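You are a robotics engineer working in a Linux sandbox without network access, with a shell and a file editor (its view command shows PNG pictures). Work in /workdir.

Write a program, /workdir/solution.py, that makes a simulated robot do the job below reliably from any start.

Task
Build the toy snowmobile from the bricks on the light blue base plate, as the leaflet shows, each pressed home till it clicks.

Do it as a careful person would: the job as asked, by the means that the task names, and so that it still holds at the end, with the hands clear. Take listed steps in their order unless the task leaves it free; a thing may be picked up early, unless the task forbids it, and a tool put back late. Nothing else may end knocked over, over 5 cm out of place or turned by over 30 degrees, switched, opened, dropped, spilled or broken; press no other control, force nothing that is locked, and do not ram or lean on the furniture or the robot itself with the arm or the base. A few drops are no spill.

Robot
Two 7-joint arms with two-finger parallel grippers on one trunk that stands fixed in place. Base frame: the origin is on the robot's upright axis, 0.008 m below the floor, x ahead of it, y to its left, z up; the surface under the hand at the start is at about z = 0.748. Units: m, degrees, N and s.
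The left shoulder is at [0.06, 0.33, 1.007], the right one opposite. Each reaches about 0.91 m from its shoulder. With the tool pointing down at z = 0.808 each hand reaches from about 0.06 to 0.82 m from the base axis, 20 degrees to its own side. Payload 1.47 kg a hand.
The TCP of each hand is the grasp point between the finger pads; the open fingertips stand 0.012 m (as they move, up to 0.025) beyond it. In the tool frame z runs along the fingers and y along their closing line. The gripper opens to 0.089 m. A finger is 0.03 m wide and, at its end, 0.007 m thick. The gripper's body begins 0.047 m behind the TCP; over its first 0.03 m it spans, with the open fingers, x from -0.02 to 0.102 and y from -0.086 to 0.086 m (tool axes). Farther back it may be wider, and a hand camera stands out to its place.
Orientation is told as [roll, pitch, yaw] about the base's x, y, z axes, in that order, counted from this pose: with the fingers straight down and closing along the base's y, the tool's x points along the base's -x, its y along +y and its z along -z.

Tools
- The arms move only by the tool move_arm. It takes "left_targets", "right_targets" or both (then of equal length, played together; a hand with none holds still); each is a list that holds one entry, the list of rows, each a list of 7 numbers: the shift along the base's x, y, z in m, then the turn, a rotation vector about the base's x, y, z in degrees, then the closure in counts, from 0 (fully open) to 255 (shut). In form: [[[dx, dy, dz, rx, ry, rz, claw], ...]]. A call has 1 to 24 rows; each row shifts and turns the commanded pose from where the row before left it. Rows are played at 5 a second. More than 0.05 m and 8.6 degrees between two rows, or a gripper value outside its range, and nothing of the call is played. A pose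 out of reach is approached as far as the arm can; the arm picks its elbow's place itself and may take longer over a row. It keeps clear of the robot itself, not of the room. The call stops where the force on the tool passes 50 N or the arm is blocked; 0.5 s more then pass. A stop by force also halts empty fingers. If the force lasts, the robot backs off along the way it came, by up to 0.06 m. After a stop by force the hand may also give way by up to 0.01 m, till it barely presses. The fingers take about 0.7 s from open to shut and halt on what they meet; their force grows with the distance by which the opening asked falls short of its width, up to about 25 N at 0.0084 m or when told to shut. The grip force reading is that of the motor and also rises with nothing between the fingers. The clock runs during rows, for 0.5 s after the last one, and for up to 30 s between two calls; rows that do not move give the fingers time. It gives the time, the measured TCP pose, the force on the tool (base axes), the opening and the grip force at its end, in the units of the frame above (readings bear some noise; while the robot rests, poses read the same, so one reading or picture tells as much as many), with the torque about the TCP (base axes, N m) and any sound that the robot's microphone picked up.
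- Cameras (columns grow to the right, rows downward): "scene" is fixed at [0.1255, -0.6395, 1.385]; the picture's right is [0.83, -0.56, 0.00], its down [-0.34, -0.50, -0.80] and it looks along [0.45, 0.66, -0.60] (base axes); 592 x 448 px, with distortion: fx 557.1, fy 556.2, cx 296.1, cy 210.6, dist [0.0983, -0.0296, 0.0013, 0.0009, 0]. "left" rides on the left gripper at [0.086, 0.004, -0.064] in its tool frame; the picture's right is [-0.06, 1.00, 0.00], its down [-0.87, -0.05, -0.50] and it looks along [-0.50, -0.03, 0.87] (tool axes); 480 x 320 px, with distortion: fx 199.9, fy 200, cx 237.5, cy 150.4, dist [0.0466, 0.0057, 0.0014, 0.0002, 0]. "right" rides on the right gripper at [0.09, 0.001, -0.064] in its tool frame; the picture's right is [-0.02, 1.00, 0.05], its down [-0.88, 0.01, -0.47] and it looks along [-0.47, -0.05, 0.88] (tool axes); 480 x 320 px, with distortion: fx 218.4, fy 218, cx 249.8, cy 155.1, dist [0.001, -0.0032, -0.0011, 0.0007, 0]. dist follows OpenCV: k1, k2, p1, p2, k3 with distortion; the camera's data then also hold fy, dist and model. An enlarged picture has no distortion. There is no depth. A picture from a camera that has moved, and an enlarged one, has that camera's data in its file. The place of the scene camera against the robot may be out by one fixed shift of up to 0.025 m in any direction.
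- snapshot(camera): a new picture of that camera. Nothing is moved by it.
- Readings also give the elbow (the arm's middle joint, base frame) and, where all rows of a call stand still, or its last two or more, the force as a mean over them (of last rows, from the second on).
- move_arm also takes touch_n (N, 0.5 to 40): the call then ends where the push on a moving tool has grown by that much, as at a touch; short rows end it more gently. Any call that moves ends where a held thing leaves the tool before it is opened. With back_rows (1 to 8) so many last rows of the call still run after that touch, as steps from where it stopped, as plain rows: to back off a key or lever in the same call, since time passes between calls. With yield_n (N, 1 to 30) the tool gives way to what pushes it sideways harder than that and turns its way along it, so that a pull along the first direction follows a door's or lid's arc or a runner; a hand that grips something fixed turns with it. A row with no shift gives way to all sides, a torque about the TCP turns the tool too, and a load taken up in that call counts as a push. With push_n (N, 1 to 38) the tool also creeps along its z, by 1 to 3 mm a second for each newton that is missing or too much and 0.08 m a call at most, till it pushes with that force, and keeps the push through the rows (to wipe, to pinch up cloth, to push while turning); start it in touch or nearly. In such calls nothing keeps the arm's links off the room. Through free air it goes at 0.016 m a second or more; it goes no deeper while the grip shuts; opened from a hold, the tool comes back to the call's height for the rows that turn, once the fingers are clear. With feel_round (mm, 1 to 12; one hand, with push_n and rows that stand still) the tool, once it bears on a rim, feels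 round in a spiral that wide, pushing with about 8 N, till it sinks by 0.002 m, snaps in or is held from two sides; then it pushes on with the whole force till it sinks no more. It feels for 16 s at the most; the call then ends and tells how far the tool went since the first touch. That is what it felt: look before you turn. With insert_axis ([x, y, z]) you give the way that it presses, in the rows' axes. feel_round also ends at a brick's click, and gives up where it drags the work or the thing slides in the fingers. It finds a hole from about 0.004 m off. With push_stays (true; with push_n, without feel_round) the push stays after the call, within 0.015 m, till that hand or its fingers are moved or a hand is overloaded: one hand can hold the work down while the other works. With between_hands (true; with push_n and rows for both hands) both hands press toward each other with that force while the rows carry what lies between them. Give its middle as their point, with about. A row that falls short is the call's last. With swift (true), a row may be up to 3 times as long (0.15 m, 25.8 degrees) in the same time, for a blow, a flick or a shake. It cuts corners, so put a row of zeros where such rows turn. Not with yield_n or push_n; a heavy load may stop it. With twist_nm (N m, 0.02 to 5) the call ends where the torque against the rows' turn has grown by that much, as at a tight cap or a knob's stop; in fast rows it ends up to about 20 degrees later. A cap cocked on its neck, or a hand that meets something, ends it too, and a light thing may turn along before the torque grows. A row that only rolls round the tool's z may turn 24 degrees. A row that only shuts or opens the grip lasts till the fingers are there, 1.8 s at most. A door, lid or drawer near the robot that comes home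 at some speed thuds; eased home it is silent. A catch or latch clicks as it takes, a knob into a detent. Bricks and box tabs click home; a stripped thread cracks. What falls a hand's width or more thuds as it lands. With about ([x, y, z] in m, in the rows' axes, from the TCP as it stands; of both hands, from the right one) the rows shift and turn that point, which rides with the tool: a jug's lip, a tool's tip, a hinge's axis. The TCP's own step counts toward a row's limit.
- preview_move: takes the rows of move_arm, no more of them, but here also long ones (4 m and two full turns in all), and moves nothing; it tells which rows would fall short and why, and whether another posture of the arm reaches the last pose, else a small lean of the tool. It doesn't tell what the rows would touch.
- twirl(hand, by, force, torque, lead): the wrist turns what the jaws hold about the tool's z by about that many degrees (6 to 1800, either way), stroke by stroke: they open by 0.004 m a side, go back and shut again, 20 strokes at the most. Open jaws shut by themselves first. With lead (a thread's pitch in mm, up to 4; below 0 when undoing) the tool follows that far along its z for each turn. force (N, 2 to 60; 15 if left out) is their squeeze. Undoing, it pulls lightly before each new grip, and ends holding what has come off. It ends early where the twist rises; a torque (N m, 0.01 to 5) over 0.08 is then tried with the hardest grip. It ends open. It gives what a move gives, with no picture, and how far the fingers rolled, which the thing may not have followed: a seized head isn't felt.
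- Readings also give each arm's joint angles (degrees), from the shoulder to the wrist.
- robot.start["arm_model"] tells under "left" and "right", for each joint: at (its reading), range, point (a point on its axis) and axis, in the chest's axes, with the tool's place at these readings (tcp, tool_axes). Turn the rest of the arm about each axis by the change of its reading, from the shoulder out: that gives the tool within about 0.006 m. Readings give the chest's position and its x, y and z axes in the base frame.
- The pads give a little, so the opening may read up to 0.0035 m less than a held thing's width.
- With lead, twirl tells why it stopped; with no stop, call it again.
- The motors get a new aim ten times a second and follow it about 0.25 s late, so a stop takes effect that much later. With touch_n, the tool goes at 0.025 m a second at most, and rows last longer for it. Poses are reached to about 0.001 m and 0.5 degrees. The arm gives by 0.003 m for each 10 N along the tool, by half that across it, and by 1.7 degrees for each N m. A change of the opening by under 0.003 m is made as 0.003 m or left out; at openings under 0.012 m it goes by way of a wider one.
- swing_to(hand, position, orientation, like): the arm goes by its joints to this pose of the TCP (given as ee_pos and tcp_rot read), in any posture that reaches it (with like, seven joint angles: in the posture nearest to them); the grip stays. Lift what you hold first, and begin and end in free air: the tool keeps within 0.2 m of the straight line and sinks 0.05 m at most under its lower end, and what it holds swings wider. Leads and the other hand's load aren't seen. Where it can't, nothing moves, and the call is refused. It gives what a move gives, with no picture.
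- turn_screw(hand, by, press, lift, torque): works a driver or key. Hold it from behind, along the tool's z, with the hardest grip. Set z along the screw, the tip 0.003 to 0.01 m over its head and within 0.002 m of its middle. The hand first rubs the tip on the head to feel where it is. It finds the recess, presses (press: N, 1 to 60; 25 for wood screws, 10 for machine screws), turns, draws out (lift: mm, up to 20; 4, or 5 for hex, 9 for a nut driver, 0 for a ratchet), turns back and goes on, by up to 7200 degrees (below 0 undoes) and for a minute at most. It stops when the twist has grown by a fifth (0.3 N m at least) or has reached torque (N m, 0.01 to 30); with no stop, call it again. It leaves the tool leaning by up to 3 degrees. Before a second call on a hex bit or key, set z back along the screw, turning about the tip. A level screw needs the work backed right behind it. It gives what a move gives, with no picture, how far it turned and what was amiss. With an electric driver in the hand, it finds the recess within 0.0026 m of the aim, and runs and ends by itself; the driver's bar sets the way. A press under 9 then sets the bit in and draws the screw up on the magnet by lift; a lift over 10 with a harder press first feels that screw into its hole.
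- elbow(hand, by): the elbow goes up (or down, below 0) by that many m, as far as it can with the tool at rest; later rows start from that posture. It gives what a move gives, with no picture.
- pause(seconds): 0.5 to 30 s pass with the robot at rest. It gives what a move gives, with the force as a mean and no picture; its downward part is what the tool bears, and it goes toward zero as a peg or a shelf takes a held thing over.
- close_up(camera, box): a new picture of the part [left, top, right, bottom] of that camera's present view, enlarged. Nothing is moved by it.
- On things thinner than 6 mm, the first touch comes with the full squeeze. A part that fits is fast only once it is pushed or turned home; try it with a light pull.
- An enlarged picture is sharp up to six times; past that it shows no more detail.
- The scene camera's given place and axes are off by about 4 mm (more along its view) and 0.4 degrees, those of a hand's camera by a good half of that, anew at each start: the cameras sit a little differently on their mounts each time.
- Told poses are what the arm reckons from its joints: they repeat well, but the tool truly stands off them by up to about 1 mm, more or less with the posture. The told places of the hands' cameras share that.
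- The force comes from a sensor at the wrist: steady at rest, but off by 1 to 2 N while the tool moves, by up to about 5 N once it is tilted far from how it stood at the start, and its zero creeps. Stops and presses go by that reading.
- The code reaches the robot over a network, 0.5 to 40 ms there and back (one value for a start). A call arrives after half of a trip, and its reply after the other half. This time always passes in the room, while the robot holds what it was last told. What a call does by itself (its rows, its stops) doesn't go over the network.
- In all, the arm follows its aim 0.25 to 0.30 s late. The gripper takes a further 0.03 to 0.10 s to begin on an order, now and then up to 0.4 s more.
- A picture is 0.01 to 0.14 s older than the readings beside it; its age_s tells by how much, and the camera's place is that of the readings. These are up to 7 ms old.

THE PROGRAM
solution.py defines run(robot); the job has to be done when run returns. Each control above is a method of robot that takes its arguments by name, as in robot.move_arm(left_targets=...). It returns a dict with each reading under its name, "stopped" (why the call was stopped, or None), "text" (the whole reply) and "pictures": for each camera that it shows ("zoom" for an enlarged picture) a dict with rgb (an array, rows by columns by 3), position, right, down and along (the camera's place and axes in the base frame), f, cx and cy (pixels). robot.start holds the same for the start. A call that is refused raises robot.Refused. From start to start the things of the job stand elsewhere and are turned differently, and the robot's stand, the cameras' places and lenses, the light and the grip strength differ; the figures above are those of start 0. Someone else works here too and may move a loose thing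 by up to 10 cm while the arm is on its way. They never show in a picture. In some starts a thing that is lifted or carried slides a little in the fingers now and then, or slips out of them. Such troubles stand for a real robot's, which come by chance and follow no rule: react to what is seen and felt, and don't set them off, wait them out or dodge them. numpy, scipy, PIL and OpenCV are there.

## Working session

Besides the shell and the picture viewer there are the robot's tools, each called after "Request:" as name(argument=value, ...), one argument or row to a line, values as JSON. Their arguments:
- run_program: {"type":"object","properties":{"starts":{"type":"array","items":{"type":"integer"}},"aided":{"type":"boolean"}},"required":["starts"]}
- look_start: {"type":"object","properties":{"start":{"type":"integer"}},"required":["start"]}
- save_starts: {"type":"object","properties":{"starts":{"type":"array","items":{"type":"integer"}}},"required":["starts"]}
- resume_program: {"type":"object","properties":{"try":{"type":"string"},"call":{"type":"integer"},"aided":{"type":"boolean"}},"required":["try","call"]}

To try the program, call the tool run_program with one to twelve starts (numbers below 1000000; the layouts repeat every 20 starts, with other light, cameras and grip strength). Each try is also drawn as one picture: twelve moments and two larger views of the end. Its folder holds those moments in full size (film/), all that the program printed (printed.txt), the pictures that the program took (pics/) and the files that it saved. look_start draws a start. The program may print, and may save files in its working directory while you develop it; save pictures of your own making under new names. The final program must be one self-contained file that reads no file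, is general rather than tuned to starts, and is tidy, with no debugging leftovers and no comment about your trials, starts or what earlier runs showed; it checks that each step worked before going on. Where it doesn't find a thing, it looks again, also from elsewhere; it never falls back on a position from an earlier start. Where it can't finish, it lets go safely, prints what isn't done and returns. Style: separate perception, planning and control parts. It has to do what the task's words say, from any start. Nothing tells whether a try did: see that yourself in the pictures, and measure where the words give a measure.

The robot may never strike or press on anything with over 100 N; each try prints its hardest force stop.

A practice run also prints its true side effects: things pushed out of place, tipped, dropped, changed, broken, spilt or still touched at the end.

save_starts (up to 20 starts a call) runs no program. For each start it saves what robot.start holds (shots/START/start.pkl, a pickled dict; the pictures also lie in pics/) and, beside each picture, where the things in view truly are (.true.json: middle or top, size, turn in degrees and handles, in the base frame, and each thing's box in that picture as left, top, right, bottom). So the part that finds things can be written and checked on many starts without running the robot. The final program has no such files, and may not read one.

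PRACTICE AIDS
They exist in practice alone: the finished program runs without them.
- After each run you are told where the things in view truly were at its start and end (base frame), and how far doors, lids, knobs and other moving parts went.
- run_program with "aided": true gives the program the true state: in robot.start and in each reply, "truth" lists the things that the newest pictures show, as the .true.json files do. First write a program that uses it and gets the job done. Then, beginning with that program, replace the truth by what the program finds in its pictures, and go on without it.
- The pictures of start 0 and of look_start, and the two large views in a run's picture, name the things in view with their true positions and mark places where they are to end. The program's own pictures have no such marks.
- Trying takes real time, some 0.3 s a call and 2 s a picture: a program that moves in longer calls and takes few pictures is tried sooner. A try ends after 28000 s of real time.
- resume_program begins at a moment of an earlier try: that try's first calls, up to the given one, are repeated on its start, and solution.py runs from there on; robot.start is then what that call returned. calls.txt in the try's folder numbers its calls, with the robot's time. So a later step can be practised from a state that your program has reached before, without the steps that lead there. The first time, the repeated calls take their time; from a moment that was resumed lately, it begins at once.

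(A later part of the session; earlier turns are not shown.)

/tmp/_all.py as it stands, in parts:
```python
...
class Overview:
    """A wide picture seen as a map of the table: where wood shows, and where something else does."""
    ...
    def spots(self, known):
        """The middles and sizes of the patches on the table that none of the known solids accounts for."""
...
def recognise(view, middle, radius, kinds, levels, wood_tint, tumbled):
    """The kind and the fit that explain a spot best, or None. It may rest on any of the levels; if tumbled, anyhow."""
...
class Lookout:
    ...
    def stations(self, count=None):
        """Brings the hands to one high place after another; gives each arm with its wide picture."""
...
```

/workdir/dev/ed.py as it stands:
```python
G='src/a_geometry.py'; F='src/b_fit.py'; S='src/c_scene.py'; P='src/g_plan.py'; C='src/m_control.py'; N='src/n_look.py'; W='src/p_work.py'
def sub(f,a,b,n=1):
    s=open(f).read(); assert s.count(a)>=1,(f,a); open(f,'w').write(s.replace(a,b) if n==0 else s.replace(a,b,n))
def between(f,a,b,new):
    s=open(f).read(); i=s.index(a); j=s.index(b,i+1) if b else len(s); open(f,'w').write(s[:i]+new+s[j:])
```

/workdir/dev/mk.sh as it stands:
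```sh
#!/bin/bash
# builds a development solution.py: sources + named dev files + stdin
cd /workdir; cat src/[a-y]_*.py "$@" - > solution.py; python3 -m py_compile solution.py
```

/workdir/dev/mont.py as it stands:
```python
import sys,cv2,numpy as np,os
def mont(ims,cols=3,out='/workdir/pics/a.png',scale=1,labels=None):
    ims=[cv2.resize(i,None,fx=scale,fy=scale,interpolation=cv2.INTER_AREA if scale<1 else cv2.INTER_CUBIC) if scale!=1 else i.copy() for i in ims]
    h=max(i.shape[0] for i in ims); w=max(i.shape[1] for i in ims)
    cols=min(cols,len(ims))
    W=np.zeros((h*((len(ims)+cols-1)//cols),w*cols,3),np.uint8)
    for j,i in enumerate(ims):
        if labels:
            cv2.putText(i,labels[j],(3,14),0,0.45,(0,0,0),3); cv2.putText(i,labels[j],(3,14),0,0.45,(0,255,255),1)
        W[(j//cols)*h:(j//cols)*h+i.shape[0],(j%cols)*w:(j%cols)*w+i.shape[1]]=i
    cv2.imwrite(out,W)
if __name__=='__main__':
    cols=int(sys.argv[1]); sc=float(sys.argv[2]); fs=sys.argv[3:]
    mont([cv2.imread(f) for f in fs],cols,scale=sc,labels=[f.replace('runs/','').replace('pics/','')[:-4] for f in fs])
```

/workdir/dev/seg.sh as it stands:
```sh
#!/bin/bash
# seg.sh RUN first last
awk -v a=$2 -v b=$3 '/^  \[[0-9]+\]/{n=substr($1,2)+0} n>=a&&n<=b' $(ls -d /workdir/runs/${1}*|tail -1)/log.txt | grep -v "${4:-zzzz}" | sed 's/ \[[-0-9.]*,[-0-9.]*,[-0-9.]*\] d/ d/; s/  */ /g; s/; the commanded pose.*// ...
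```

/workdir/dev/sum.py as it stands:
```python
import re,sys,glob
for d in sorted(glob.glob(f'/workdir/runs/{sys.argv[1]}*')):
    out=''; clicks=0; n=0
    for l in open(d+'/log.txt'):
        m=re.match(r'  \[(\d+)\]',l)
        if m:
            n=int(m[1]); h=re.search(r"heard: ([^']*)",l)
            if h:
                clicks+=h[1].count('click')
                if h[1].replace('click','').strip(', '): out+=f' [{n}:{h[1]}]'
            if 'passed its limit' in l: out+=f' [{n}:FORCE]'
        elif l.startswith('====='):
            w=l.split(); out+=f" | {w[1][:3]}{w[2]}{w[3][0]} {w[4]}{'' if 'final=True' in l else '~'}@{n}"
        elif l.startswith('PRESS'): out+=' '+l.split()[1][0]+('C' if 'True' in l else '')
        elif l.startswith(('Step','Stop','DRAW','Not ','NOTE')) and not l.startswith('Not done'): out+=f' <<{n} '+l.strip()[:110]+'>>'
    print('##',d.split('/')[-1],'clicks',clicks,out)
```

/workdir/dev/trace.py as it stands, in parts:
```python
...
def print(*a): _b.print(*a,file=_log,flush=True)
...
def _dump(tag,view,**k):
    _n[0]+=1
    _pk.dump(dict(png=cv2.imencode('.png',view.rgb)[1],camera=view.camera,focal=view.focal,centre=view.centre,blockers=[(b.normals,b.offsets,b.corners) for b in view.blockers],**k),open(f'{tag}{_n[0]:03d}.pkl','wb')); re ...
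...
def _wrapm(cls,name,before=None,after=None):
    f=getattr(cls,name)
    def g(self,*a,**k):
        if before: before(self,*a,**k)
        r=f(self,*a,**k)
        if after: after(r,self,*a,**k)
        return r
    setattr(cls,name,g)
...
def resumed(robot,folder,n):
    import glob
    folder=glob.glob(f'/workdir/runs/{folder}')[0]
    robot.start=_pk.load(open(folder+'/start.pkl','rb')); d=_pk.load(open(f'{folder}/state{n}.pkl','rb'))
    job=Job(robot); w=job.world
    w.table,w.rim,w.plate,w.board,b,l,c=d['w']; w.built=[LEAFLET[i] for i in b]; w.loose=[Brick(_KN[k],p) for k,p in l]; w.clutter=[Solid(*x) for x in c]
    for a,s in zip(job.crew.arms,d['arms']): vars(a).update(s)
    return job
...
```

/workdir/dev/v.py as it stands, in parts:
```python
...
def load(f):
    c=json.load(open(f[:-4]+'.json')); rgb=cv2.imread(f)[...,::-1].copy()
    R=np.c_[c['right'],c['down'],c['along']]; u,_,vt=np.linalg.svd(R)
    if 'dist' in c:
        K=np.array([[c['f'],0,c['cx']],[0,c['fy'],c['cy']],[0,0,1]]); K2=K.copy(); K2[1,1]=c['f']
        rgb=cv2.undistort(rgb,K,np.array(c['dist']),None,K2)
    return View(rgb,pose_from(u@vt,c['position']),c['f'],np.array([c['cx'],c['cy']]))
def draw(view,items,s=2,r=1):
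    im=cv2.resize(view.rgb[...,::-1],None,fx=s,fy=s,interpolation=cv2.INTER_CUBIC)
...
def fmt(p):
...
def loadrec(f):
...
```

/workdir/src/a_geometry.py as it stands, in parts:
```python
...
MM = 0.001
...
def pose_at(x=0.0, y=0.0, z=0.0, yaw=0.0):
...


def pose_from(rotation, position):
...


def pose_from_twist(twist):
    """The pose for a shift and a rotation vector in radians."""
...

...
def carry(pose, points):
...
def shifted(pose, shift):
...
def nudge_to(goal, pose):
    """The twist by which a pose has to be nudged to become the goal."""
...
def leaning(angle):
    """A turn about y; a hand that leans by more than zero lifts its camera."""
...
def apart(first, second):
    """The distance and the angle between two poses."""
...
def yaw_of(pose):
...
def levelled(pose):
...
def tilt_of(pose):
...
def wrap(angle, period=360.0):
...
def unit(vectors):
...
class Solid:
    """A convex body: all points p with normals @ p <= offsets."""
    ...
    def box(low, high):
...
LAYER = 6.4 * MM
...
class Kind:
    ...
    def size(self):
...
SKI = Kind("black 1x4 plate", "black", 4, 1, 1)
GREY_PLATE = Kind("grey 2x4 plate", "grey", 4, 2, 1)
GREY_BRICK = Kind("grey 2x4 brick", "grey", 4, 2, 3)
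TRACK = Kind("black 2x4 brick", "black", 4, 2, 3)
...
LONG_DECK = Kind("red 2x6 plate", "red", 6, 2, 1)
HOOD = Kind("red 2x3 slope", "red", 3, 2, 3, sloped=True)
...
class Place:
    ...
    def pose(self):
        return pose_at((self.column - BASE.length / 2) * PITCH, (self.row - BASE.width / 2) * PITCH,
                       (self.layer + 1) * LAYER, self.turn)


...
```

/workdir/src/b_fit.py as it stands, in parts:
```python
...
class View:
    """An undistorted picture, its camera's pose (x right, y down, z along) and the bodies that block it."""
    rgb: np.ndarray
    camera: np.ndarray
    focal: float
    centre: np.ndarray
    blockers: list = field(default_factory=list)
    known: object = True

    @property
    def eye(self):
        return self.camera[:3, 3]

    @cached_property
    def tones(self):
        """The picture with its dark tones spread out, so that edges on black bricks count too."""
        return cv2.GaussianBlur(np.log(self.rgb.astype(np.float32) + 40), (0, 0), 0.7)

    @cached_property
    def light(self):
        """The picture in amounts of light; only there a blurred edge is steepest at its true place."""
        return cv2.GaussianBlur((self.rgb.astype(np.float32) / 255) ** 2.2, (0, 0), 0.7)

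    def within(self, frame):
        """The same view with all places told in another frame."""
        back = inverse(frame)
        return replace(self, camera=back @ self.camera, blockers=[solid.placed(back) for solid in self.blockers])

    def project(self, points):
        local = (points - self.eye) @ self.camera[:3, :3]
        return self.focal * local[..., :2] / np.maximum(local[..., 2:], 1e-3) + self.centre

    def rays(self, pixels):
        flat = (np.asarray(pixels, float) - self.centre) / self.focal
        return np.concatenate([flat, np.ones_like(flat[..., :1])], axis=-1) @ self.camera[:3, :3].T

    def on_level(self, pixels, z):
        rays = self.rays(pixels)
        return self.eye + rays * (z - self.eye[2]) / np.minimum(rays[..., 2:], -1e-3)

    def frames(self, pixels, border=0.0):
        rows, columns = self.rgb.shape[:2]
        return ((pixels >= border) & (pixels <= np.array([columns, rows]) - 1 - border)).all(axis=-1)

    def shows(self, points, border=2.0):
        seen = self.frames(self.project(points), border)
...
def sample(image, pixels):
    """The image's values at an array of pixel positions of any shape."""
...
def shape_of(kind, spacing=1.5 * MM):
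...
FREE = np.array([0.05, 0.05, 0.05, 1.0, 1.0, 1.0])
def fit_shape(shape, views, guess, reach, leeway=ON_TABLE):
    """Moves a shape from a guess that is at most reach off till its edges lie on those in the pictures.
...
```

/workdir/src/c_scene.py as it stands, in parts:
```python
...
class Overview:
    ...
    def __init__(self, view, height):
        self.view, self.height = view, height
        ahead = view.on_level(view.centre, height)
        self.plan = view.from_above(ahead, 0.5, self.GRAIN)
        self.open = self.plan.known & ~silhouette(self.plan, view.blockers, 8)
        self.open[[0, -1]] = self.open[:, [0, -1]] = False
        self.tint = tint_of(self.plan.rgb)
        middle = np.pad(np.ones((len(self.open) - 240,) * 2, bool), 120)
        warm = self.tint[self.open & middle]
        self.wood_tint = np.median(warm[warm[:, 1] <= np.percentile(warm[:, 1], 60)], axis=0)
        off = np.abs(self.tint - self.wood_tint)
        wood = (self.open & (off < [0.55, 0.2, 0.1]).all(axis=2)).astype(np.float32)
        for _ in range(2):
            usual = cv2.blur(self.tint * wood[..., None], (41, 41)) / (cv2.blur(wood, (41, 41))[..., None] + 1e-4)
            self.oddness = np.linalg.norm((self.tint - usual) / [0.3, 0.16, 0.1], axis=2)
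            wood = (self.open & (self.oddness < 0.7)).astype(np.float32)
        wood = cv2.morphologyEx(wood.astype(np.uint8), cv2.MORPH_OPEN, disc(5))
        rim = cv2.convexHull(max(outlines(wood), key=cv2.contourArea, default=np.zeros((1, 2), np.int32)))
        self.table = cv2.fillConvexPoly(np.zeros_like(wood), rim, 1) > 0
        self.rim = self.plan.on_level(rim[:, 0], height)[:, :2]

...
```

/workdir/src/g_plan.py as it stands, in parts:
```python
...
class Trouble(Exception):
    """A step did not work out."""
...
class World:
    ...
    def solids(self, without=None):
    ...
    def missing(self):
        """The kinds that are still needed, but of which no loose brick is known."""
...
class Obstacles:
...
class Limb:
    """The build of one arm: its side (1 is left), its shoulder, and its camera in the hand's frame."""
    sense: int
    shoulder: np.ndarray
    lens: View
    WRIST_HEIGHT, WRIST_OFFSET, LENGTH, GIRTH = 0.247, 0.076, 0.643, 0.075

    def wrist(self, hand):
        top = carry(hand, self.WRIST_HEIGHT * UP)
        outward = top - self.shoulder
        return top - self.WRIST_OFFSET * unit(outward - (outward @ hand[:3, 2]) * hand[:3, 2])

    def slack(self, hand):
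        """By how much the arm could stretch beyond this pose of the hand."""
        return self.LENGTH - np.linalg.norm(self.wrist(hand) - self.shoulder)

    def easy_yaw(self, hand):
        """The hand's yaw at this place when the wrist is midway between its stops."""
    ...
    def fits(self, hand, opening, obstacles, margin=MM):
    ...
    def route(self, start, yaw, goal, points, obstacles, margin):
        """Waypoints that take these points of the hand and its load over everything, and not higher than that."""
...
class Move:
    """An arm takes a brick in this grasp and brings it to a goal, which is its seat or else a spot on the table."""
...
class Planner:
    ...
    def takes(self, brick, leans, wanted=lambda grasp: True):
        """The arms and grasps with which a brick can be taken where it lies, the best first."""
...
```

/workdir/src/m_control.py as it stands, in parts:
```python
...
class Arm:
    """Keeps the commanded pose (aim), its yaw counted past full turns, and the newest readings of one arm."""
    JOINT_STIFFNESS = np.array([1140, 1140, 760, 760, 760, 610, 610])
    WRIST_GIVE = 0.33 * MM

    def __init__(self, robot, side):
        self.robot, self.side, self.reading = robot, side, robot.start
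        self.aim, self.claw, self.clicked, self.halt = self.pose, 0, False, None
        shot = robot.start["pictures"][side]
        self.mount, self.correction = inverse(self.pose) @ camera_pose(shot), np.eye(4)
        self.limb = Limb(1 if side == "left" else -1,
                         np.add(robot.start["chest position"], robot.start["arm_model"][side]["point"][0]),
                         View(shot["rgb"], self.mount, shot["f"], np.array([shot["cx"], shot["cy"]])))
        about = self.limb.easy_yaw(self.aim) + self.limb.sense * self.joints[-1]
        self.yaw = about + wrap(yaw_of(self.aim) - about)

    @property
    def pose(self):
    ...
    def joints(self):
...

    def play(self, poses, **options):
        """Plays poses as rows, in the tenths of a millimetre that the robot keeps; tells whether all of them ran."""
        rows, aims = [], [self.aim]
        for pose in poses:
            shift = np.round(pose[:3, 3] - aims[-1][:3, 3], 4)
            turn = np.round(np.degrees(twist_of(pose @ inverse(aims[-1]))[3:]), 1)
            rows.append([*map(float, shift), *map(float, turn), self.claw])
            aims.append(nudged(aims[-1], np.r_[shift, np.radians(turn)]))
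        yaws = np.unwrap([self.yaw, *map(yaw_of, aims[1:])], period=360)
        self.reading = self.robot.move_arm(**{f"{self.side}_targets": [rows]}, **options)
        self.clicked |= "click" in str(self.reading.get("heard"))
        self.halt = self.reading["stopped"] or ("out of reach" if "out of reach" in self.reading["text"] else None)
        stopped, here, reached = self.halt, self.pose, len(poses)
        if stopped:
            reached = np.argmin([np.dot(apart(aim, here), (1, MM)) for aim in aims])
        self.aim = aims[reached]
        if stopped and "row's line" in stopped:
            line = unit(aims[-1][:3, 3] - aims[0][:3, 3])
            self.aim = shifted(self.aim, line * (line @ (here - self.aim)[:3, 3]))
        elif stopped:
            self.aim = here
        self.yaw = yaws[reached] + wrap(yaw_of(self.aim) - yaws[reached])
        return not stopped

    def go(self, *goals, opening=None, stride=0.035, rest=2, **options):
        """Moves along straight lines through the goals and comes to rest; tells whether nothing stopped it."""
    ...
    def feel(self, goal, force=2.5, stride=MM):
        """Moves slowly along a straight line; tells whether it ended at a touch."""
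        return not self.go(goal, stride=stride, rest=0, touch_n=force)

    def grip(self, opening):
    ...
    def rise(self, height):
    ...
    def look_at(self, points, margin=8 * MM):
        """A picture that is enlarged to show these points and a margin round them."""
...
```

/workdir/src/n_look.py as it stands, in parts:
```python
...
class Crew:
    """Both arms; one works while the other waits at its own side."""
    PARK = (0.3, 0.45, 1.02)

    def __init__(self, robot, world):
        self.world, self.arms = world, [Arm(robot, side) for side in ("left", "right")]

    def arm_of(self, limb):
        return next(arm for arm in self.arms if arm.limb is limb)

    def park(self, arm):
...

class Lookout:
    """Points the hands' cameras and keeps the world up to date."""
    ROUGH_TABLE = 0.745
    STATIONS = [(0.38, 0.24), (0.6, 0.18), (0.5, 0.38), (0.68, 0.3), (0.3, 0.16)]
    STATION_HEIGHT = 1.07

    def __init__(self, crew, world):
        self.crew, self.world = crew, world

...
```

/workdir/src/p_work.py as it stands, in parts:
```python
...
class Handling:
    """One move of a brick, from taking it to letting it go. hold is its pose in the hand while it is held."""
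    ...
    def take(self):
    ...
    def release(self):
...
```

Request:
resume_program(
  try="021_start21",
  call=61,
)

```text
start 21: the program ran to its end; ended at 123 s after 10 calls; force stops 0; side effects: none; picture: runs/024_start21/film.png
truly, at the start (base frame, m): light blue base plate middle [0.546, -0.01, 0.737], turned -40.0 degrees; black one-by-four building plate middle [0.425, 0.362, 0.737], turned 68.0 degrees; black one-by-four building plate middle [0.378, 0.153, 0.737], turned -64.0 degrees; grey two-by-four building plate middle [0.531, -0.239, 0.737], turned 73.0 degrees; black two-by-four brick middle [0.456, -0.115, 0.744], turned 115.0 degrees; grey two-by-four brick middle [0.604, 0.222, 0.744], turned -78.0 degrees; red two-by-six building plate middle [0.667, 0.339, 0.737], turned -100.0 degrees; red two-by-two building plate middle [0.484, -0.206, 0.737], turned 105.0 degrees; black two-by-three brick middle [0.38, -0.189, 0.744], turned -75.0 degrees; red two-by-two brick middle [0.555, 0.152, 0.744], turned 66.0 degrees; red two-by-three sloped brick middle [0.534, 0.224, 0.744], turned 67.0 degrees; white two-by-two sloped brick middle [0.532, 0.345, 0.744], turned 89.0 degrees; green two-by-two brick middle [0.509, -0.347, 0.744], turned 83.0 degrees; yellow two-by-two brick middle [0.402, 0.259, 0.744], turned -84.0 degrees; purple peg middle [0.633, -0.525, 0.74], turned -164.0 degrees; yellow peg middle [0.524, -0.601, 0.74], turned -80.0 degrees
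truly, at the end (base frame, m): light blue base plate middle [0.463, 0.024, 0.737], turned -36.0 degrees; black one-by-four building plate middle [0.425, 0.362, 0.737], turned 68.0 degrees; black one-by-four building plate middle [0.378, 0.153, 0.737], turned -64.0 degrees; grey two-by-four building plate middle [0.531, -0.239, 0.737], turned 73.0 degrees; black two-by-four brick middle [0.456, -0.115, 0.744], turned 115.0 degrees; grey two-by-four brick middle [0.604, 0.222, 0.744], turned -78.0 degrees; red two-by-six building plate middle [0.667, 0.339, 0.737], turned -100.0 degrees; red two-by-two building plate middle [0.484, -0.206, 0.737], turned 105.0 degrees; black two-by-three brick middle [0.38, -0.189, 0.744], turned -75.0 degrees; red two-by-two brick middle [0.555, 0.152, 0.744], turned 66.0 degrees; red two-by-three sloped brick middle [0.534, 0.224, 0.744], turned 67.0 degrees; white two-by-two sloped brick middle [0.532, 0.345, 0.744], turned 89.0 degrees; green two-by-two brick middle [0.509, -0.347, 0.744], turned 83.0 degrees; yellow two-by-two brick middle [0.402, 0.259, 0.744], turned -84.0 degrees; white peg tub middle [0.41, -0.609, 0.752], turned -136.0 degrees; yellow peg middle [0.524, -0.601, 0.74], turned -80.0 degrees
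```

```bash
cd /workdir && cat dev/v.py; cat > /tmp/fk.py <<'E'
exec(open('dev/v.py').read())
s=pickle.load(open('shots/0/start.pkl','rb')); m=s['arm_model']['left']
def fk(j):
    link=np.eye(4)
    for axis,point,start,now in zip(m['axis'],m['point'],m['at'],j):
        link=link@pose_from_twist(np.r_[point,np.radians(now-start)*np.array(axis)])@pose_at(*-np.array(point))
    return shifted(link@pose_at(*m['tcp']),[0,0,1.007])
def ik(goal,like):
    f=lambda j: np.r_[nudge_to(goal,fk(j))*1000,(j-like)*0.01]
    return least_squares(f,np.array(like,float)).x
for hub in [(0.5,0.3,0.9),(0.5,0.3,1.0),(0.45,0.3,0.9),(0.55,0.3,0.9),(0.5,0.2,0.92)]:
    g=pose_at(*hub,170); b=ik(g,[4,5,0,110,0,65,0]); out=[]
    for like in ([128,-57,-80,111,-56,87,0],[150,-25,-130,111,-20,70,0],[100,-80,-70,111,-70,100,0],[90,40,-70,111,40,60,0]):
        a=ik(g,like); P=np.array([fk(a+t*(b-a))[:3,3]-g[:3,3] for t in np.linspace(0,1,21)])
        out.append((np.round(a[:3]).astype(int).tolist(),np.round(P.min(0)*1000).astype(int).tolist(),np.round(P.max(0)*1000).astype(int).tolist()))
    print(hub,np.round(b)); [print('   ',*o) for o in out]
E
python3 /tmp/fk.py
```

```text
import glob,json,os,sys,time
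sys.path.insert(0,'/workdir/dev')
from mont import mont
_src=''.join(open(f).read() for f in sorted(glob.glob('/workdir/src/[a-y]_*.py')))
for a,b in json.loads(os.environ.get('SUB','[]')):
    assert a in _src,a
    _src=_src.replace(a,b)
open('/tmp/_all.py','w').write(_src)
exec(compile(_src,'/tmp/_all.py','exec'))
def load(f):
    c=json.load(open(f[:-4]+'.json')); rgb=cv2.imread(f)[...,::-1].copy()
    R=np.c_[c['right'],c['down'],c['along']]; u,_,vt=np.linalg.svd(R)
    if 'dist' in c:
        K=np.array([[c['f'],0,c['cx']],[0,c['fy'],c['cy']],[0,0,1]]); K2=K.copy(); K2[1,1]=c['f']
        rgb=cv2.undistort(rgb,K,np.array(c['dist']),None,K2)
    return View(rgb,pose_from(u@vt,c['position']),c['f'],np.array([c['cx'],c['cy']]))
def draw(view,items,s=2,r=1):
    im=cv2.resize(view.rgb[...,::-1],None,fx=s,fy=s,interpolation=cv2.INTER_CUBIC)
    for k,(shape,pose) in enumerate(items):
        e=shape.seen(view,pose)
        if not len(e): continue
        for p in (view.project(carry(pose,e.points))+0.5)*s-0.5:
            cv2.circle(im,(int(round(p[0])),int(round(p[1]))),r,[(0,255,0),(255,0,255),(0,255,255)][k%3],-1)
    return im
def fmt(p):
    return f"{np.round(p[:3,3]*1000,2)} {np.round(Rotation.from_matrix(p[:3,:3]).as_euler('xyz',degrees=True),2)}"
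np.set_printoptions(suppress=True,linewidth=200,precision=4)
import pickle
def loadrec(f):
    d=pickle.load(open(f,'rb'))
    v=View(cv2.imdecode(d['png'],1),d['camera'],d['focal'],d['centre'],[Solid(*b) for b in d['blockers']])
    return v,d
ALLK={k.name:k for k in [BASE]+[p.kind for p in LEAFLET]}
def loadloc(run,n):
    v,d=loadrec(glob.glob(f'/workdir/runs/{run}*/loc{n:03d}.pkl')[0]); return v,d,Shape([(ALLK[a],b) for a,b in d['parts']],1.5*MM if d['parts'][0][0]==BASE.name else MM)
(0.5, 0.3, 0.9) [  4.  -1.  -0. 129.   0.  51.  -6.]
    [101, -56, -81] [-11, 0, 0] [2, 32, 148]
    [142, 1, -139] [-1, -1, -5] [0, 0, 0]
    [106, -75, -75] [-34, -3, 0] [1, 52, 192]
    [92, 27, -94] [-29, -4, -71] [0, 9, 0]
(0.5, 0.3, 1.0) [  4.  -7.  -0. 119.   0.  68.  -6.]
    [101, -53, -70] [-34, -3, 0] [0, 25, 120]
    [146, 8, -144] [-4, -2, -53] [0, 2, 0]
    [107, -66, -66] [-54, -8, 0] [0, 38, 149]
    [99, 31, -108] [-20, -1, -104] [0, 17, 0]
(0.45, 0.3, 0.9) [  5. -10.  -0. 139.  -0.  50.  -6.]
    [93, -60, -74] [-10, 0, 0] [1, 25, 111]
    [150, 12, -146] [-26, -10, -68] [0, 7, 0]
    [99, -76, -71] [-26, -1, 0] [0, 39, 143]
    [106, 36, -108] [-59, -12, -110] [0, 20, 0]
(0.55, 0.3, 0.9) [  3.   8.   0. 119.   0.  53.  -6.]
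    [111, -55, -88] [-18, -1, 0] [4, 42, 201]
    [139, -12, -134] [0, 0, 0] [10, 4, 78]
    [114, -75, -78] [-49, -9, 0] [2, 68, 252]
    [73, 28, -77] [-20, 0, -53] [0, 8, 0]
(0.5, 0.2, 0.92) [ 10.   1.   6. 124.  -0.  55.   7.]
    [116, -50, -83] [-9, 0, 0] [5, 32, 154]
    [148, -1, -131] [0, 0, 0] [2, 0, 9]
    [121, -70, -76] [-33, -2, 0] [5, 59, 204]
    [100, 29, -92] [-26, 0, -78] [0, 16, 0]
```

```bash
cd /workdir && python3 dev/presses.py 021_start22 | grep -A1 "slope L\|2x2 plate" | cut -c1-700; python3 dev/presses.py 021_start21 | tail -5 | cut -c1-420; dev/seg.sh 021_start21 417 420 "^loc\|^rec"; dev/seg.sh 021_start21 439 441 "^loc\|^rec"; grep "===== green" runs/021_start21/log.txt | cut -c1-170
```

```text
red 2x2 plate R: <0.1 -0.2 3.6|0.3> grip@258[10:0.2 16:0.6 20:0.7 24:0.8 20:8.4 0:8.5] <1.2 0.1 4.0|-0.2> <0.5 -0.6 2.6|-0.0> grip@282[10:0.4 12:3.2 17:3.7C 20:4.1 -1:4.2] <-0.4 -0.2 -0.8|0.7>
red 2x6 plate L: <0.2 -0.1 3.3|-0.2> grip@305[9:0.3 15:0.5 19:1.0 23:1.1 27:1.1 1:0.8] <0.3 0.2 2.4|-0.0> top@318[12:0.2 21:0.9 25:3.2C 31:3.2 2:3.1] <0.3 0.2 -0.2|0.0>
red 2x3 slope L: Step 6: the left hand was stopped on its way: out of reach.
red 2x3 slope L: <0.3 -0.0 3.2|-0.1> grip@369[10:0.2 15:0.3 20:0.5 24:0.6 29:0.7 2:-0.4] <0.3 -0.4 2.5|0.1> top@382[11:1.8 18:2.9 24:3.1 31:3.1 38:3.1 42:3.2 3:2.7] <-0.7 0.7 2.6|-2.7> top@396[12:0.3 21:0.3 27:0.4 34:0.4 41:0.4 47:0.9 2:0.3] <0.1 0.4 1.2|-0.5> top@410[12:0.2 20:0.3 28:0.3 34:0.3 40:0.5C 45:0.6 3:-0.1] <0.2 0.4 0.5|-0.0>
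red 2x2 brick L: <0.3 -0.1 4.3|-0.2> grip@448[10:0.1 15:0.2 21:0.1 25:0.2 29:0.3 0:0.4] <0.5 0.1 3.6|-0.1> top@461[11:0.9 16:3.3 22:3.4C 30:3.5 1:3.2] <0.2 0.0 -0.1|-0.1>
--
white 2x2 slope L: <-0.4 0.0 3.0|-0.2> grip@535[10:-0.2 16:-0.1 16:4.4C 20:4.4 0:4.5] <0.4 0.2 0.1|-0.0>
yellow 2x2 brick L: Step 8: the yellow 2x2 brick is not where it was.
green 2x2 brick R: Step 7: the right hand was stopped on its way: stopped in row 6 (right hand): the held thing left the tool; the commanded pose is now the measured one. (418:!)
green 2x2 brick R: Step 7: the right hand was stopped on its way: stopped in row 8 (right hand): the held thing left the tool; the commanded pose is now the measured one. (440:!)
green 2x2 brick R: <0.0 -0.1 3.5|-0.0> grip@466[8:0.9 10:4.0C 13:4.0 0:4.0] <-0.3 0.1 -0.3|-0.0>
white 2x2 slope L: <-0.2 -0.1 2.7|-0.1> grip@487[10:0.0 16:0.0 21:0.0 26:0.0 30:0.1 -1:0.7] <0.3 0.2 3.6|0.1> top@500[9:1.8 17:2.9 24:3.1 31:3.1C 37:3.2 1:2.7] <0.4 0.2 0.2|0.0>
yellow 2x2 brick L: <0.1 0.0 4.2|0.4> grip@532[9:0.2 16:0.1 22:0.1 25:0.3 29:0.4 -1:1.1] <0.2 0.2 3.1|0.0> top@545[8:3.1 15:3.3C 23:3.4 0:3.0] <0.2 0.2 -0.1|0.0>
 [417] r [ 508. -346.2 760. ] d[-0.6 0.1 0.2] F[-0.3,-0.2,-0.1] w31.6 
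 [418] r [ 531.6 -218.1 806.8] d[0. 0. 0.] F[-0.3,-0.2,0.3] w0.0 STOP ['stopped in row 6 (right hand): the held thing left the tool
Step 7: the right hand was stopped on its way: stopped in row 6 (right hand): the held thing left the tool
 [419] r [ 531.5 -218.3 806.6] d[-0.1 -0.2 -0.2] F[0.0,-0.2,0.1] w40.0 
 [420] r [ 530.8 -218. 841.6] d[-0.8 0.1 -0.2] F[0.2,0.1,-0.1] w40.0 
 [439] r [ 506. -314.9 760.4] d[-0.6 -0.4 0.1] F[-0.4,-0.3,0.6] w31.6 
 [440] r [ 545.7 -123.5 825.2] d[0. 0. 0.] F[-0.1,-0.6,0.0] w0.0 STOP ['stopped in row 8 (right hand): the held thing left the tool
Step 7: the right hand was stopped on its way: stopped in row 8 (right hand): the held thing left the tool
 [441] r [ 545.7 -124. 825.3] d[ 0. -0.5 0.1] F[-0.2,-0.3,0.1] w40.0 
===== green 2x2 brick R final=True cost 0.0 hold [ -0.     0.   -27.99] [0. 0. 0.] from [ 510.65 -346.9   732.  ] [-0.    0.   82.93] to [565.31 -30.83 789.35] [  0.     
===== green 2x2 brick R final=True cost 0.0 hold [  0.     0.   -27.99] [-0.  0. 90.] from [ 507.84 -314.49  732.  ] [-0.    0.    2.56] to [565.81 -30.5  790.46] [-0.04 
===== green 2x2 brick R final=True cost 0.0 hold [  0.     0.   -27.99] [-0.  0. 90.] from [ 532.9  -189.17  732.  ] [-0.   -0.   22.26] to [565.9  -30.39 790.28] [-0.05 
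```

```bash
cd /workdir && python3 - <<'E'
exec(open('dev/ed.py').read())
sub(C,'''        about = self.limb.easy_yaw(self.aim) + self.limb.sense * self.joints[-1]
        self.yaw = about + wrap(yaw_of(self.aim) - about)
''','''        self.yaw = self.wound_yaw()
''')
sub(C,'''    def play(self, poses''','''    @property
    def twisted(self):
        """Tells whether the elbow has swung far from upright, which takes the shoulder toward its stops."""
        return abs(self.joints[2]) > 30

    @property
    def cramped(self):
        """Tells whether a joint is near a stop; for the last one, the elbow can make up."""
        low, high = np.array(self.robot.start["arm_model"][self.side]["range"][:-1]).T
        return np.minimum(self.joints[:-1] - low, high - self.joints[:-1]).min() < 5

    def wound_yaw(self):
        about = self.limb.easy_yaw(self.aim) + self.limb.sense * self.joints[-1]
        return about + wrap(yaw_of(self.aim) - about)

    def straighten(self):
        """Swings the elbow upright round the hand, which has to point down and stand in free air."""
        limb, easy = self.limb, self.limb.easy_yaw(self.aim)
        like = [180 - limb.sense * easy, 0, 0, 120, 0, 60, limb.sense * (self.yaw - easy)]
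        for _ in range(2):
            try:
                self.reading = self.robot.swing_to(hand=self.side, position=self.aim[:3, 3].tolist(),
                                                   orientation=[0.0, 0.0, yaw_of(self.aim)], like=list(map(float, like)))
                self.aim, self.yaw = levelled(self.aim), self.wound_yaw()
                return
            except self.robot.Refused:
                self.reading = self.robot.elbow(hand=self.side, by=0.2)

    def play(self, poses''')
between(C,'''        self.halt = self.reading["stopped"] or''','''        if stopped:
            reached''','''        here, reached = self.pose, len(poses)
        unloaded = np.linalg.norm(self.reading[f"{self.side}_contact_force"]) < 2.5
        short = self.OUT_OF_REACH in self.reading["text"] or (unloaded and apart(here, aims[-1])[0] > 4.5 * MM)
        stopped = self.halt = self.reading["stopped"] or (self.OUT_OF_REACH if short else None)
''')
sub(C,'''    WRIST_GIVE = 0.33 * MM
''','''    WRIST_GIVE = 0.33 * MM
    OUT_OF_REACH, EMPTIED = "out of reach", "left the tool"
''')
sub(C,'''        return not self.go(goal, stride=stride, rest=0, touch_n=force)
''','''        for _ in range(2):
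            if self.go(goal, stride=stride, rest=0, touch_n=force):
                return False
            if self.halt != self.OUT_OF_REACH and self.EMPTIED not in self.halt:
                return True
        raise Trouble(f"the {self.side} hand was stopped: {self.halt}")
''')
between(N,'''    PARK = (0.3''','''class Lookout''','''    PARK, FREE_AIR = (0.3, 0.45, 1.02), (0.5, 0.3, 0.98)

    def __init__(self, robot, world):
        self.world, self.arms = world, [Arm(robot, side) for side in ("left", "right")]

    def arm_of(self, limb):
        return next(arm for arm in self.arms if arm.limb is limb)

    @staticmethod
    def at_side(arm, place):
        """A pose of the hand at this place on its own side, with the wrist well off its stops."""
        goal = pose_at(place[0], place[1] * arm.limb.sense, place[2])
        return goal @ pose_at(yaw=arm.limb.easy_yaw(goal) + np.clip(arm.yaw - arm.limb.easy_yaw(arm.aim), -140, 140))

    def park(self, arm):
        goal = self.at_side(arm, self.PARK)
        if apart(arm.aim, goal)[0] > 0.01:
            self.move(arm, goal)

    def travel(self, arm, goal, opening=None, load=None):
        """Brings a hand to a pose in free air, after the other one has made room."""
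        for other in self.arms:
            if other is not arm:
                self.park(other)
        self.move(arm, goal, opening, load)

    def move(self, arm, goal, opening=None, load=None):
        """Brings a hand to a pose in a good posture; load are points of what it holds, in its own frame."""
        for straighten in (arm.twisted and load is None, True):
            if straighten and self.follow_route(arm, self.at_side(arm, self.FREE_AIR), opening, load):
                arm.straighten()
            if self.follow_route(arm, goal, opening, load) and (straighten or not arm.cramped):
                return
        raise Trouble(f"the {arm.side} hand fell short of its goal")

    def follow_route(self, arm, goal, opening, load):
        """Moves a hand over everything to a pose; tells whether that is in reach."""
        points = arm.limb.points(max(arm.opening, opening or 0))
        points = np.vstack([points, arm.limb.points(min(arm.opening, opening or 1))] + ([] if load is None else [load]))
        for _ in range(2):
            goals = [goal]
            if self.world.board is not None:
                obstacles = Obstacles(self.world.solids() + self.world.clutter, self.world.table + 8 * MM)
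                routes = (arm.limb.route(arm.aim, arm.yaw, goal, points, obstacles, margin) for margin in (12 * MM, 0))
                goals = next(filter(None, routes), None)
            if goals is None:
                raise Trouble(f"there is no free way for the {arm.side} hand")
            if arm.go(*goals, opening=opening):
                return True
            if arm.halt != arm.OUT_OF_REACH and not (arm.EMPTIED in arm.halt and load is None):
                raise Trouble(f"the {arm.side} hand was stopped on its way: {arm.halt}")
        return False


''')
sub(N,"- 168)","- 160)")
sub(G,'''                       (self.layer + 1) * LAYER, self.turn)
''','''                       (self.layer + 1) * LAYER, self.turn)
''')
sub(P,'''        """By how much the arm could stretch beyond this pose of the hand."""
        return self.LENGTH - np.linalg.norm(self.wrist(hand) - self.shoulder)
''','''        """By how much the arm could still stretch, or fold, beyond this pose of the hand."""
        span = np.linalg.norm(self.wrist(hand) - self.shoulder)
        return min(self.LONGEST - span, span - self.SHORTEST)
''')
sub(P,"WRIST_HEIGHT, WRIST_OFFSET, LENGTH, GIRTH = 0.247, 0.076, 0.643, 0.075","WRIST_HEIGHT, WRIST_OFFSET, SHORTEST, LONGEST, GIRTH = 0.247, 0.076, 0.165, 0.643, 0.075")
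E
cat >> dev/trace.py <<'E'
_wrapm(Arm,'straighten',before=lambda s: print('NOTE swing',s.side[0],np.round(s.joints[:3])),after=lambda r,s: print('   swung',s.joints))
E
dev/mk.sh dev/trace.py <<'E'
def run(robot):
    job=resumed(robot,'021_start21',61); w=job.world; rng=np.random.default_rng(1)
    for brick in list(w.loose):
        try:
            limb,grasp=next(job.planner.takes(brick,[-25,-12,0],lambda g:tilt_of(g.hold)>10))
            h=Handling(job.crew,job.lookout,job.planner,Move(limb,brick,grasp,brick.pose,False)); h.take(); arm=h.arm
            p=brick.pose[:3,3]+[0,0,0.085]
            az=limb.easy_yaw(pose_at(*p))
            hands=[pose_at(*p,az+t)@leaning(80) for t in (-70,70,-110,110,-45,45)]
            hand=next(x for x in hands if limb.slack(x)>0.03 and limb.fits(x,0.05,job.planner.obstacles(),0.01))
            job.crew.travel(arm,hand,load=carry(h.hold,h.kind.skin)); h.release(); arm.rise(0.05)
            w.clutter.append(Solid.box(p-[0.07,0.07,0.085],p+[0.07,0.07,-0.04]))
        except (Trouble,StopIteration) as e: print('Step',e)
    for arm,view in job.lookout.stations(4):
        ov=Overview(view,w.table); _dump('wide',view); w.loose=[]
        for middle,radius in ov.spots(w.solids()):
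            if radius<0.11 and unit(view.eye-middle)[2]>np.cos(np.radians(45)):
                v=arm.look_at(middle+radius*np.array([[1,0,0],[-1,0,0],[0,1,0],[0,-1,0]]))
                recognise(v,middle,radius,w.missing(),[w.table],ov.wood_tint,True)
E
```

```text
(no output)
```

Request:
resume_program(
  try="021_start21",
  call=61,
)

```text
start 21: the program ran to its end; ended at 424 s after 168 calls; force stops 0; side effects: none; picture: runs/025_start21/film.png
truly, at the start (base frame, m): light blue base plate middle [0.546, -0.01, 0.737], turned -40.0 degrees; black one-by-four building plate middle [0.425, 0.362, 0.737], turned 68.0 degrees; black one-by-four building plate middle [0.378, 0.153, 0.737], turned -64.0 degrees; grey two-by-four building plate middle [0.531, -0.239, 0.737], turned 73.0 degrees; black two-by-four brick middle [0.456, -0.115, 0.744], turned 115.0 degrees; grey two-by-four brick middle [0.604, 0.222, 0.744], turned -78.0 degrees; red two-by-six building plate middle [0.667, 0.339, 0.737], turned -100.0 degrees; red two-by-two building plate middle [0.484, -0.206, 0.737], turned 105.0 degrees; black two-by-three brick middle [0.38, -0.189, 0.744], turned -75.0 degrees; red two-by-two brick middle [0.555, 0.152, 0.744], turned 66.0 degrees; red two-by-three sloped brick middle [0.534, 0.224, 0.744], turned 67.0 degrees; white two-by-two sloped brick middle [0.532, 0.345, 0.744], turned 89.0 degrees; green two-by-two brick middle [0.509, -0.347, 0.744], turned 83.0 degrees; yellow two-by-two brick middle [0.402, 0.259, 0.744], turned -84.0 degrees; purple peg middle [0.633, -0.525, 0.74], turned -164.0 degrees; yellow peg middle [0.524, -0.601, 0.74], turned -80.0 degrees
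truly, at the end (base frame, m):
```

```bash
cd /workdir && python3 dev/sum.py 025; grep "^rec" runs/025*/log.txt | sed 's/  */ /g' | cut -c1-130
```

```text
## 025_start21 clicks 0  <<1 NOTE swing l [ 139.    8. -137.]>> <<4 NOTE swing r [112. -79. -63.]>> <<32 NOTE swing r [ 64. -12. -57.]>> <<46 Step the fingers met something on their way down to the red 2x2 plate>> <<47 NOTE swing r [-82.  46. 106.]>> <<58 NOTE swing l [-40.  -8.  42.]>> <<68 NOTE swing l [-34.  -7.  37.]>> <<87 NOTE swing l [-39.  -8.  41.]>> <<99 NOTE swing l [  61.  100. -131.]>> <<117 Step the black 1x4 plate is not where it was>> <<119 NOTE swing l [-66. -14.  64.]>>
rec#15 [581. 135.] 57 ('black 2x4 brick', '[599.47 133.82 755.41] [ 180. -0. -100.39] s0.83 o0.83 n194') 1.5s
rec#16 [657. 365.] 53 ('red 2x6 plate', '[658.8 367.26 742.58] [180. -0. -69.53] s0.91 o0.91 n242') 1.6s
rec#17 [ 426. -122.] 53 ('black 2x4 brick', '[ 428.95 -122.96 755.39] [-180. 0. -22.88] s0.73 o0.73 n228') 1.6s
rec#18 [383. 163.] 43 ('black 1x4 plate', '[373.44 147.95 732. ] [ 0. 0. 125.74] s0.76 o0.79 n218') 1.1s
rec#19 [621. 232.] 37 ('red 2x3 slope', '[608.77 229.62 747.81] [-90. 0. -97.68] s0.58 o0.58 n157') 1.2s
rec#20 [546. 379.] 32 ('white 2x2 slope', '[545.2 383.09 731.98] [ -0. -0. 171.59] s0.78 o0.82 n222') 1.1s
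rec#21 [420. 370.] 33 ('black 1x4 plate', '[422.12 371.84 742.59] [180. -0. -64.94] s0.84 o0.84 n168') 1.1s
rec#23 [ 501. -222.] 49 ('red 2x2 plate', '[ 483.04 -206.35 732. ] [ 0. 0. 15.12] s0.91 o0.87 n209') 1.3s
rec#24 [ 423. -121.] 43 ('black 2x4 brick', '[ 427.98 -122.67 755.37] [-180. 0. -22.72] s0.86 o0.86 n228') 1.2s
rec#25 [ 376. -563.] 56 None 1.6s
rec#26 [ 408. -246.] 35 ('black 2x3 brick', '[ 411.5 -252.17 755.38] [-180. 0. -141.66] s0.83 o0.83 n198') 1.0s
rec#28 [583. 135.] 50 ('black 2x4 brick', '[598.85 133.83 755.4 ] [-180. 0. -100.34] s0.93 o0.93 n194') 1.2s
rec#29 [655. 366.] 55 ('red 2x6 plate', '[658.1 367.29 742.6 ] [-180. 0. -69.51] s0.82 o0.82 n267') 1.4s
rec#30 [615. 232.] 32 ('red 2x3 slope', '[607.49 227.81 747.8 ] [-90. -0. -98.19] s0.56 o0.56 n182') 1.1s
rec#31 [544. 378.] 29 ('white 2x2 slope', '[544.56 383.34 732.01] [ -0. -0. 171.68] s0.82 o0.84 n197') 1.1s
rec#33 [ 607. -528.] 67 None 1.8s
rec#34 [581. 133.] 50 ('black 2x3 brick', '[595.97 125.71 755.39] [ 180. 0. -100.23] s0.82 o0.82 n147') 1.4s
rec#35 [ 518. -219.] 39 ('grey 2x4 plate', '[ 519.26 -220.86 742.59] [-180. -0. -78.76] s0.98 o0.98 n126') 1.1s
rec#37 [578. 144.] 51 ('black 2x4 brick', '[598.8 133.53 755.37] [ 180. 0. -100.19] s0.85 o0.85 n228') 1.4s
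rec#38 [659. 368.] 56 ('red 2x6 plate', '[657.79 367.17 742.61] [180. -0. -69.48] s0.87 o0.87 n242') 1.4s
rec#39 [616. 234.] 40 None 1.2s
rec#40 [545. 378.] 28 ('white 2x2 slope', '[544.44 382.95 731.99] [ -0. 0. 171.74] s0.80 o0.81 n222') 1.0s
rec#41 [422. 372.] 33 ('black 1x4 plate', '[421.5 371.7 742.59] [180. -0. -64.99] s0.79 o0.79 n104') 0.9s
rec#43 [ 402. -613.] 93 None 2.1s
rec#44 [ 608. -528.] 70 ('green 2x2 brick', '[ 566.63 -535.86 731.99] [ 0. 0. 84.32] s0.75 o0.82 n261') 1.6s
rec#45 [ 507. -222.] 44 ('grey 2x4 plate', '[ 519.51 -220.38 742.59] [180. -0. -78.77] s0.80 o0.80 n201') 1.2s
rec#46 [ 518. -597.] 42 None 1.2s
rec#48 [656. 368.] 55 ('red 2x6 plate', '[657.79 367.34 742.62] [-180. 0. -69.51] s0.65 o0.65 n242') 1.2s
rec#49 [612. 236.] 35 ('red 2x2 brick', '[609.19 240.55 747.8 ] [ -90. 0. -119.31] s0.62 o0.62 n68') 0.9s
rec#50 [562. 382.] 16 None 0.9s
rec#52 [ 607. -528.] 67 ('green 2x2 brick', '[ 566.55 -535.92 732. ] [ 0. 0. 84.33] s0.89 o0.91 n223') 1.6s
rec#53 [ 531. -596.] 33 None 1.3s
```

```bash
cd /workdir && python3 - <<'E'
exec(open('dev/v.py').read())
ims=[]
for n in (28,29,24,26,35,21,30,39,52):
    v,d=loadrec(f'runs/025_start21/rec{n:03d}.pkl'); ims.append(cv2.resize(v.rgb[...,::-1],(480,320)))
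print(v.rgb.shape)
cv2.imwrite('pics/a.png',np.vstack([np.hstack(ims[i:i+3]) for i in (0,3,6)]))
E
```

```text
(320, 480, 3)
```

View /workdir/pics/a.png

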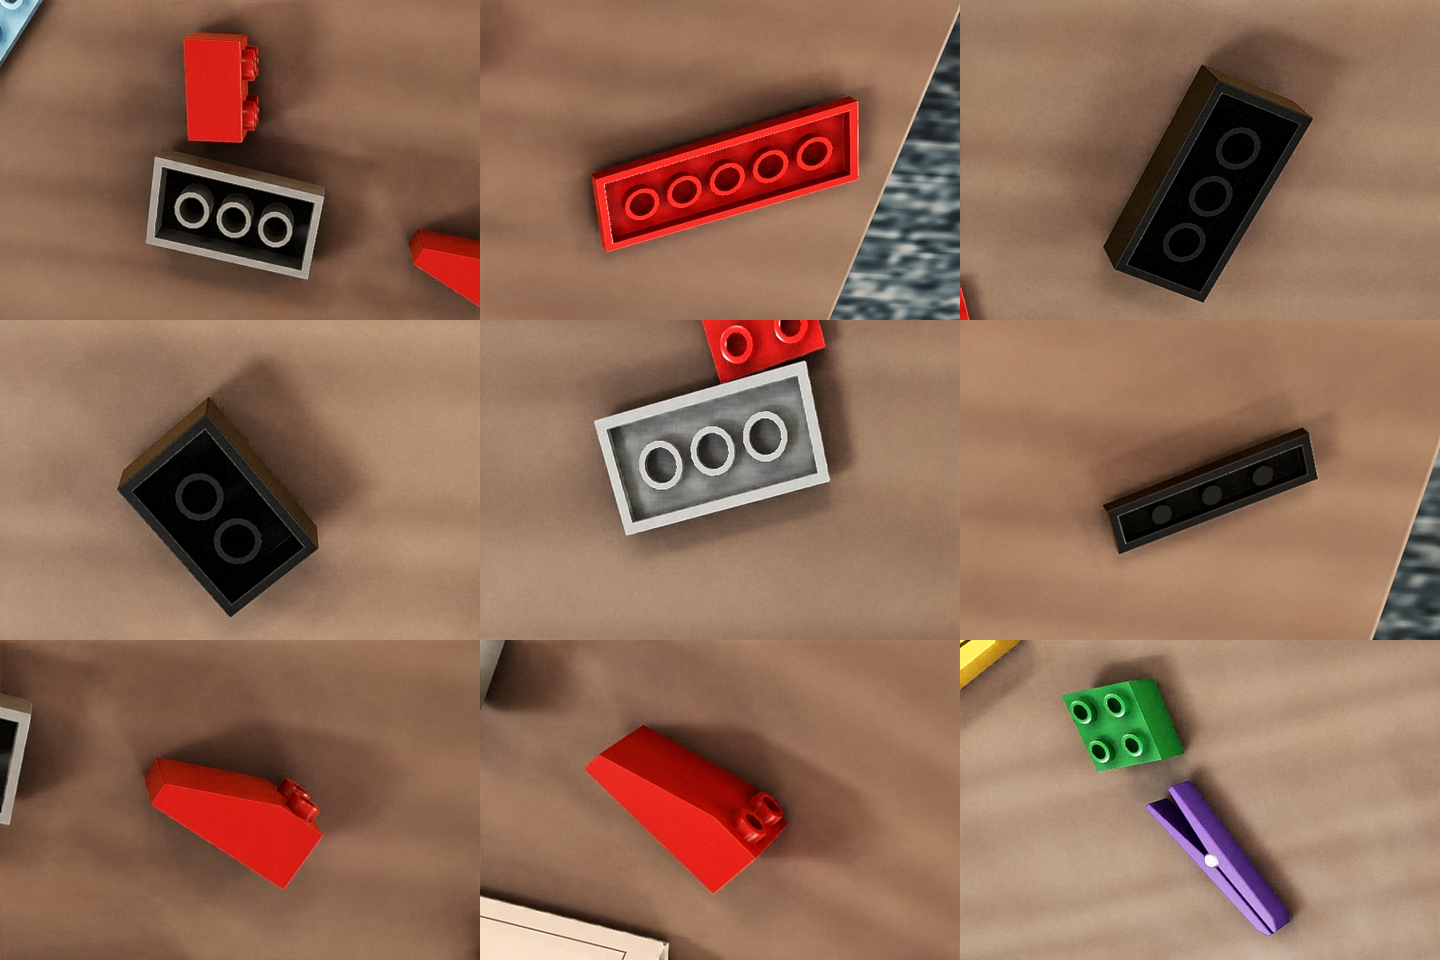

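```bash
cd /workdir && python3 - <<'E'
exec(open('dev/v.py').read())
for n,k in ((35,GREY_PLATE),(28,GREY_BRICK),(21,SKI),(29,LONG_DECK)):
    v,d=loadrec(f'runs/025_start21/rec{n:03d}.pkl')
    kk,fit=recognise(v,d['middle'],d['radius'],[TRACK if k is GREY_BRICK else k],d['levels'],d['wood'],True)
    g=v.light.sum(2)
    def edges(P,t):
        p=sample(g,v.project(carry(fit.pose,P))).mean(1); s=np.abs(np.gradient(p)); i=[j for j in range(1,len(s)-1) if s[j]>=s[j-1] and s[j]>s[j+1] and s[j]>0.15*s.max()]
        return np.round(t[i]*1000,1)
    r=np.arange(0.5,7.6,0.1)*MM; a=np.arange(0,6.28,0.2)
    print(k.name,'tube',edges(np.stack([np.outer(r,np.cos(a)),np.outer(r,np.sin(a)),0*np.outer(r,a)],-1),r),end=' ')
    y=np.arange(-k.size[1]/2-MM,k.size[1]/2+MM,0.1*MM); x=np.array([-8.5,-8,-7.5,7.5,8,8.5])*MM
    print('wall',edges(np.stack([np.outer(1+0*y,x),np.outer(y,1+0*x),0*np.outer(y,x)],-1),y))
ims=[]
for n in (30,39,19,49):
    v,d=loadrec(f'runs/025_start21/rec{n:03d}.pkl')
    pose=pose_from(Rotation.from_euler('xyz',[-90,0,-98],degrees=True).as_matrix(),[0.608,0.2285,0.7478])
    f=fit_shape(shape_of(HOOD),[v],pose,3*MM,FREE); print(fmt(f.pose),f.support,f.outline)
    im=draw(v,[(shape_of(HOOD),f.pose)],3,1); c=(v.project(carry(f.pose,HOOD.middle))*3).astype(int); ims.append(im[max(c[1]-280,0):,max(c[0]-330,0):][:560,:660])
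cv2.imwrite('pics/a.png',np.hstack(ims[:2]))
E
```

```text
grey 2x4 plate tube [4.7 6.5] wall [-15.7 -12.8  12.8  15.8]
grey 2x4 brick tube [4.7 6.5] wall [-15.7 -12.9  12.9  15.8]
black 1x4 plate tube [3.  4.9] wall [-7.7 -4.9  4.6  5.2  7.8]
red 2x6 plate tube [4.7 6.4] wall [-16.  -14.7 -12.8 -10.1  12.8  15.9]
[607.52 227.84 747.88] [-89.75  -0.79 -98.33] 0.6003440983249181 0.6003440983249181
[615.65 223.84 730.65] [-90.58   0.34 -98.07] 0.5063166041591702 0.5063166041591702
[591.29 228.38 769.11] [-86.68   0.22 -98.15] 0.5379019334140598 0.5379019334140598
[604.91 226.41 760.83] [-91.7   -9.65 -98.87] 0.5807712893391901 0.5807712893391901
```

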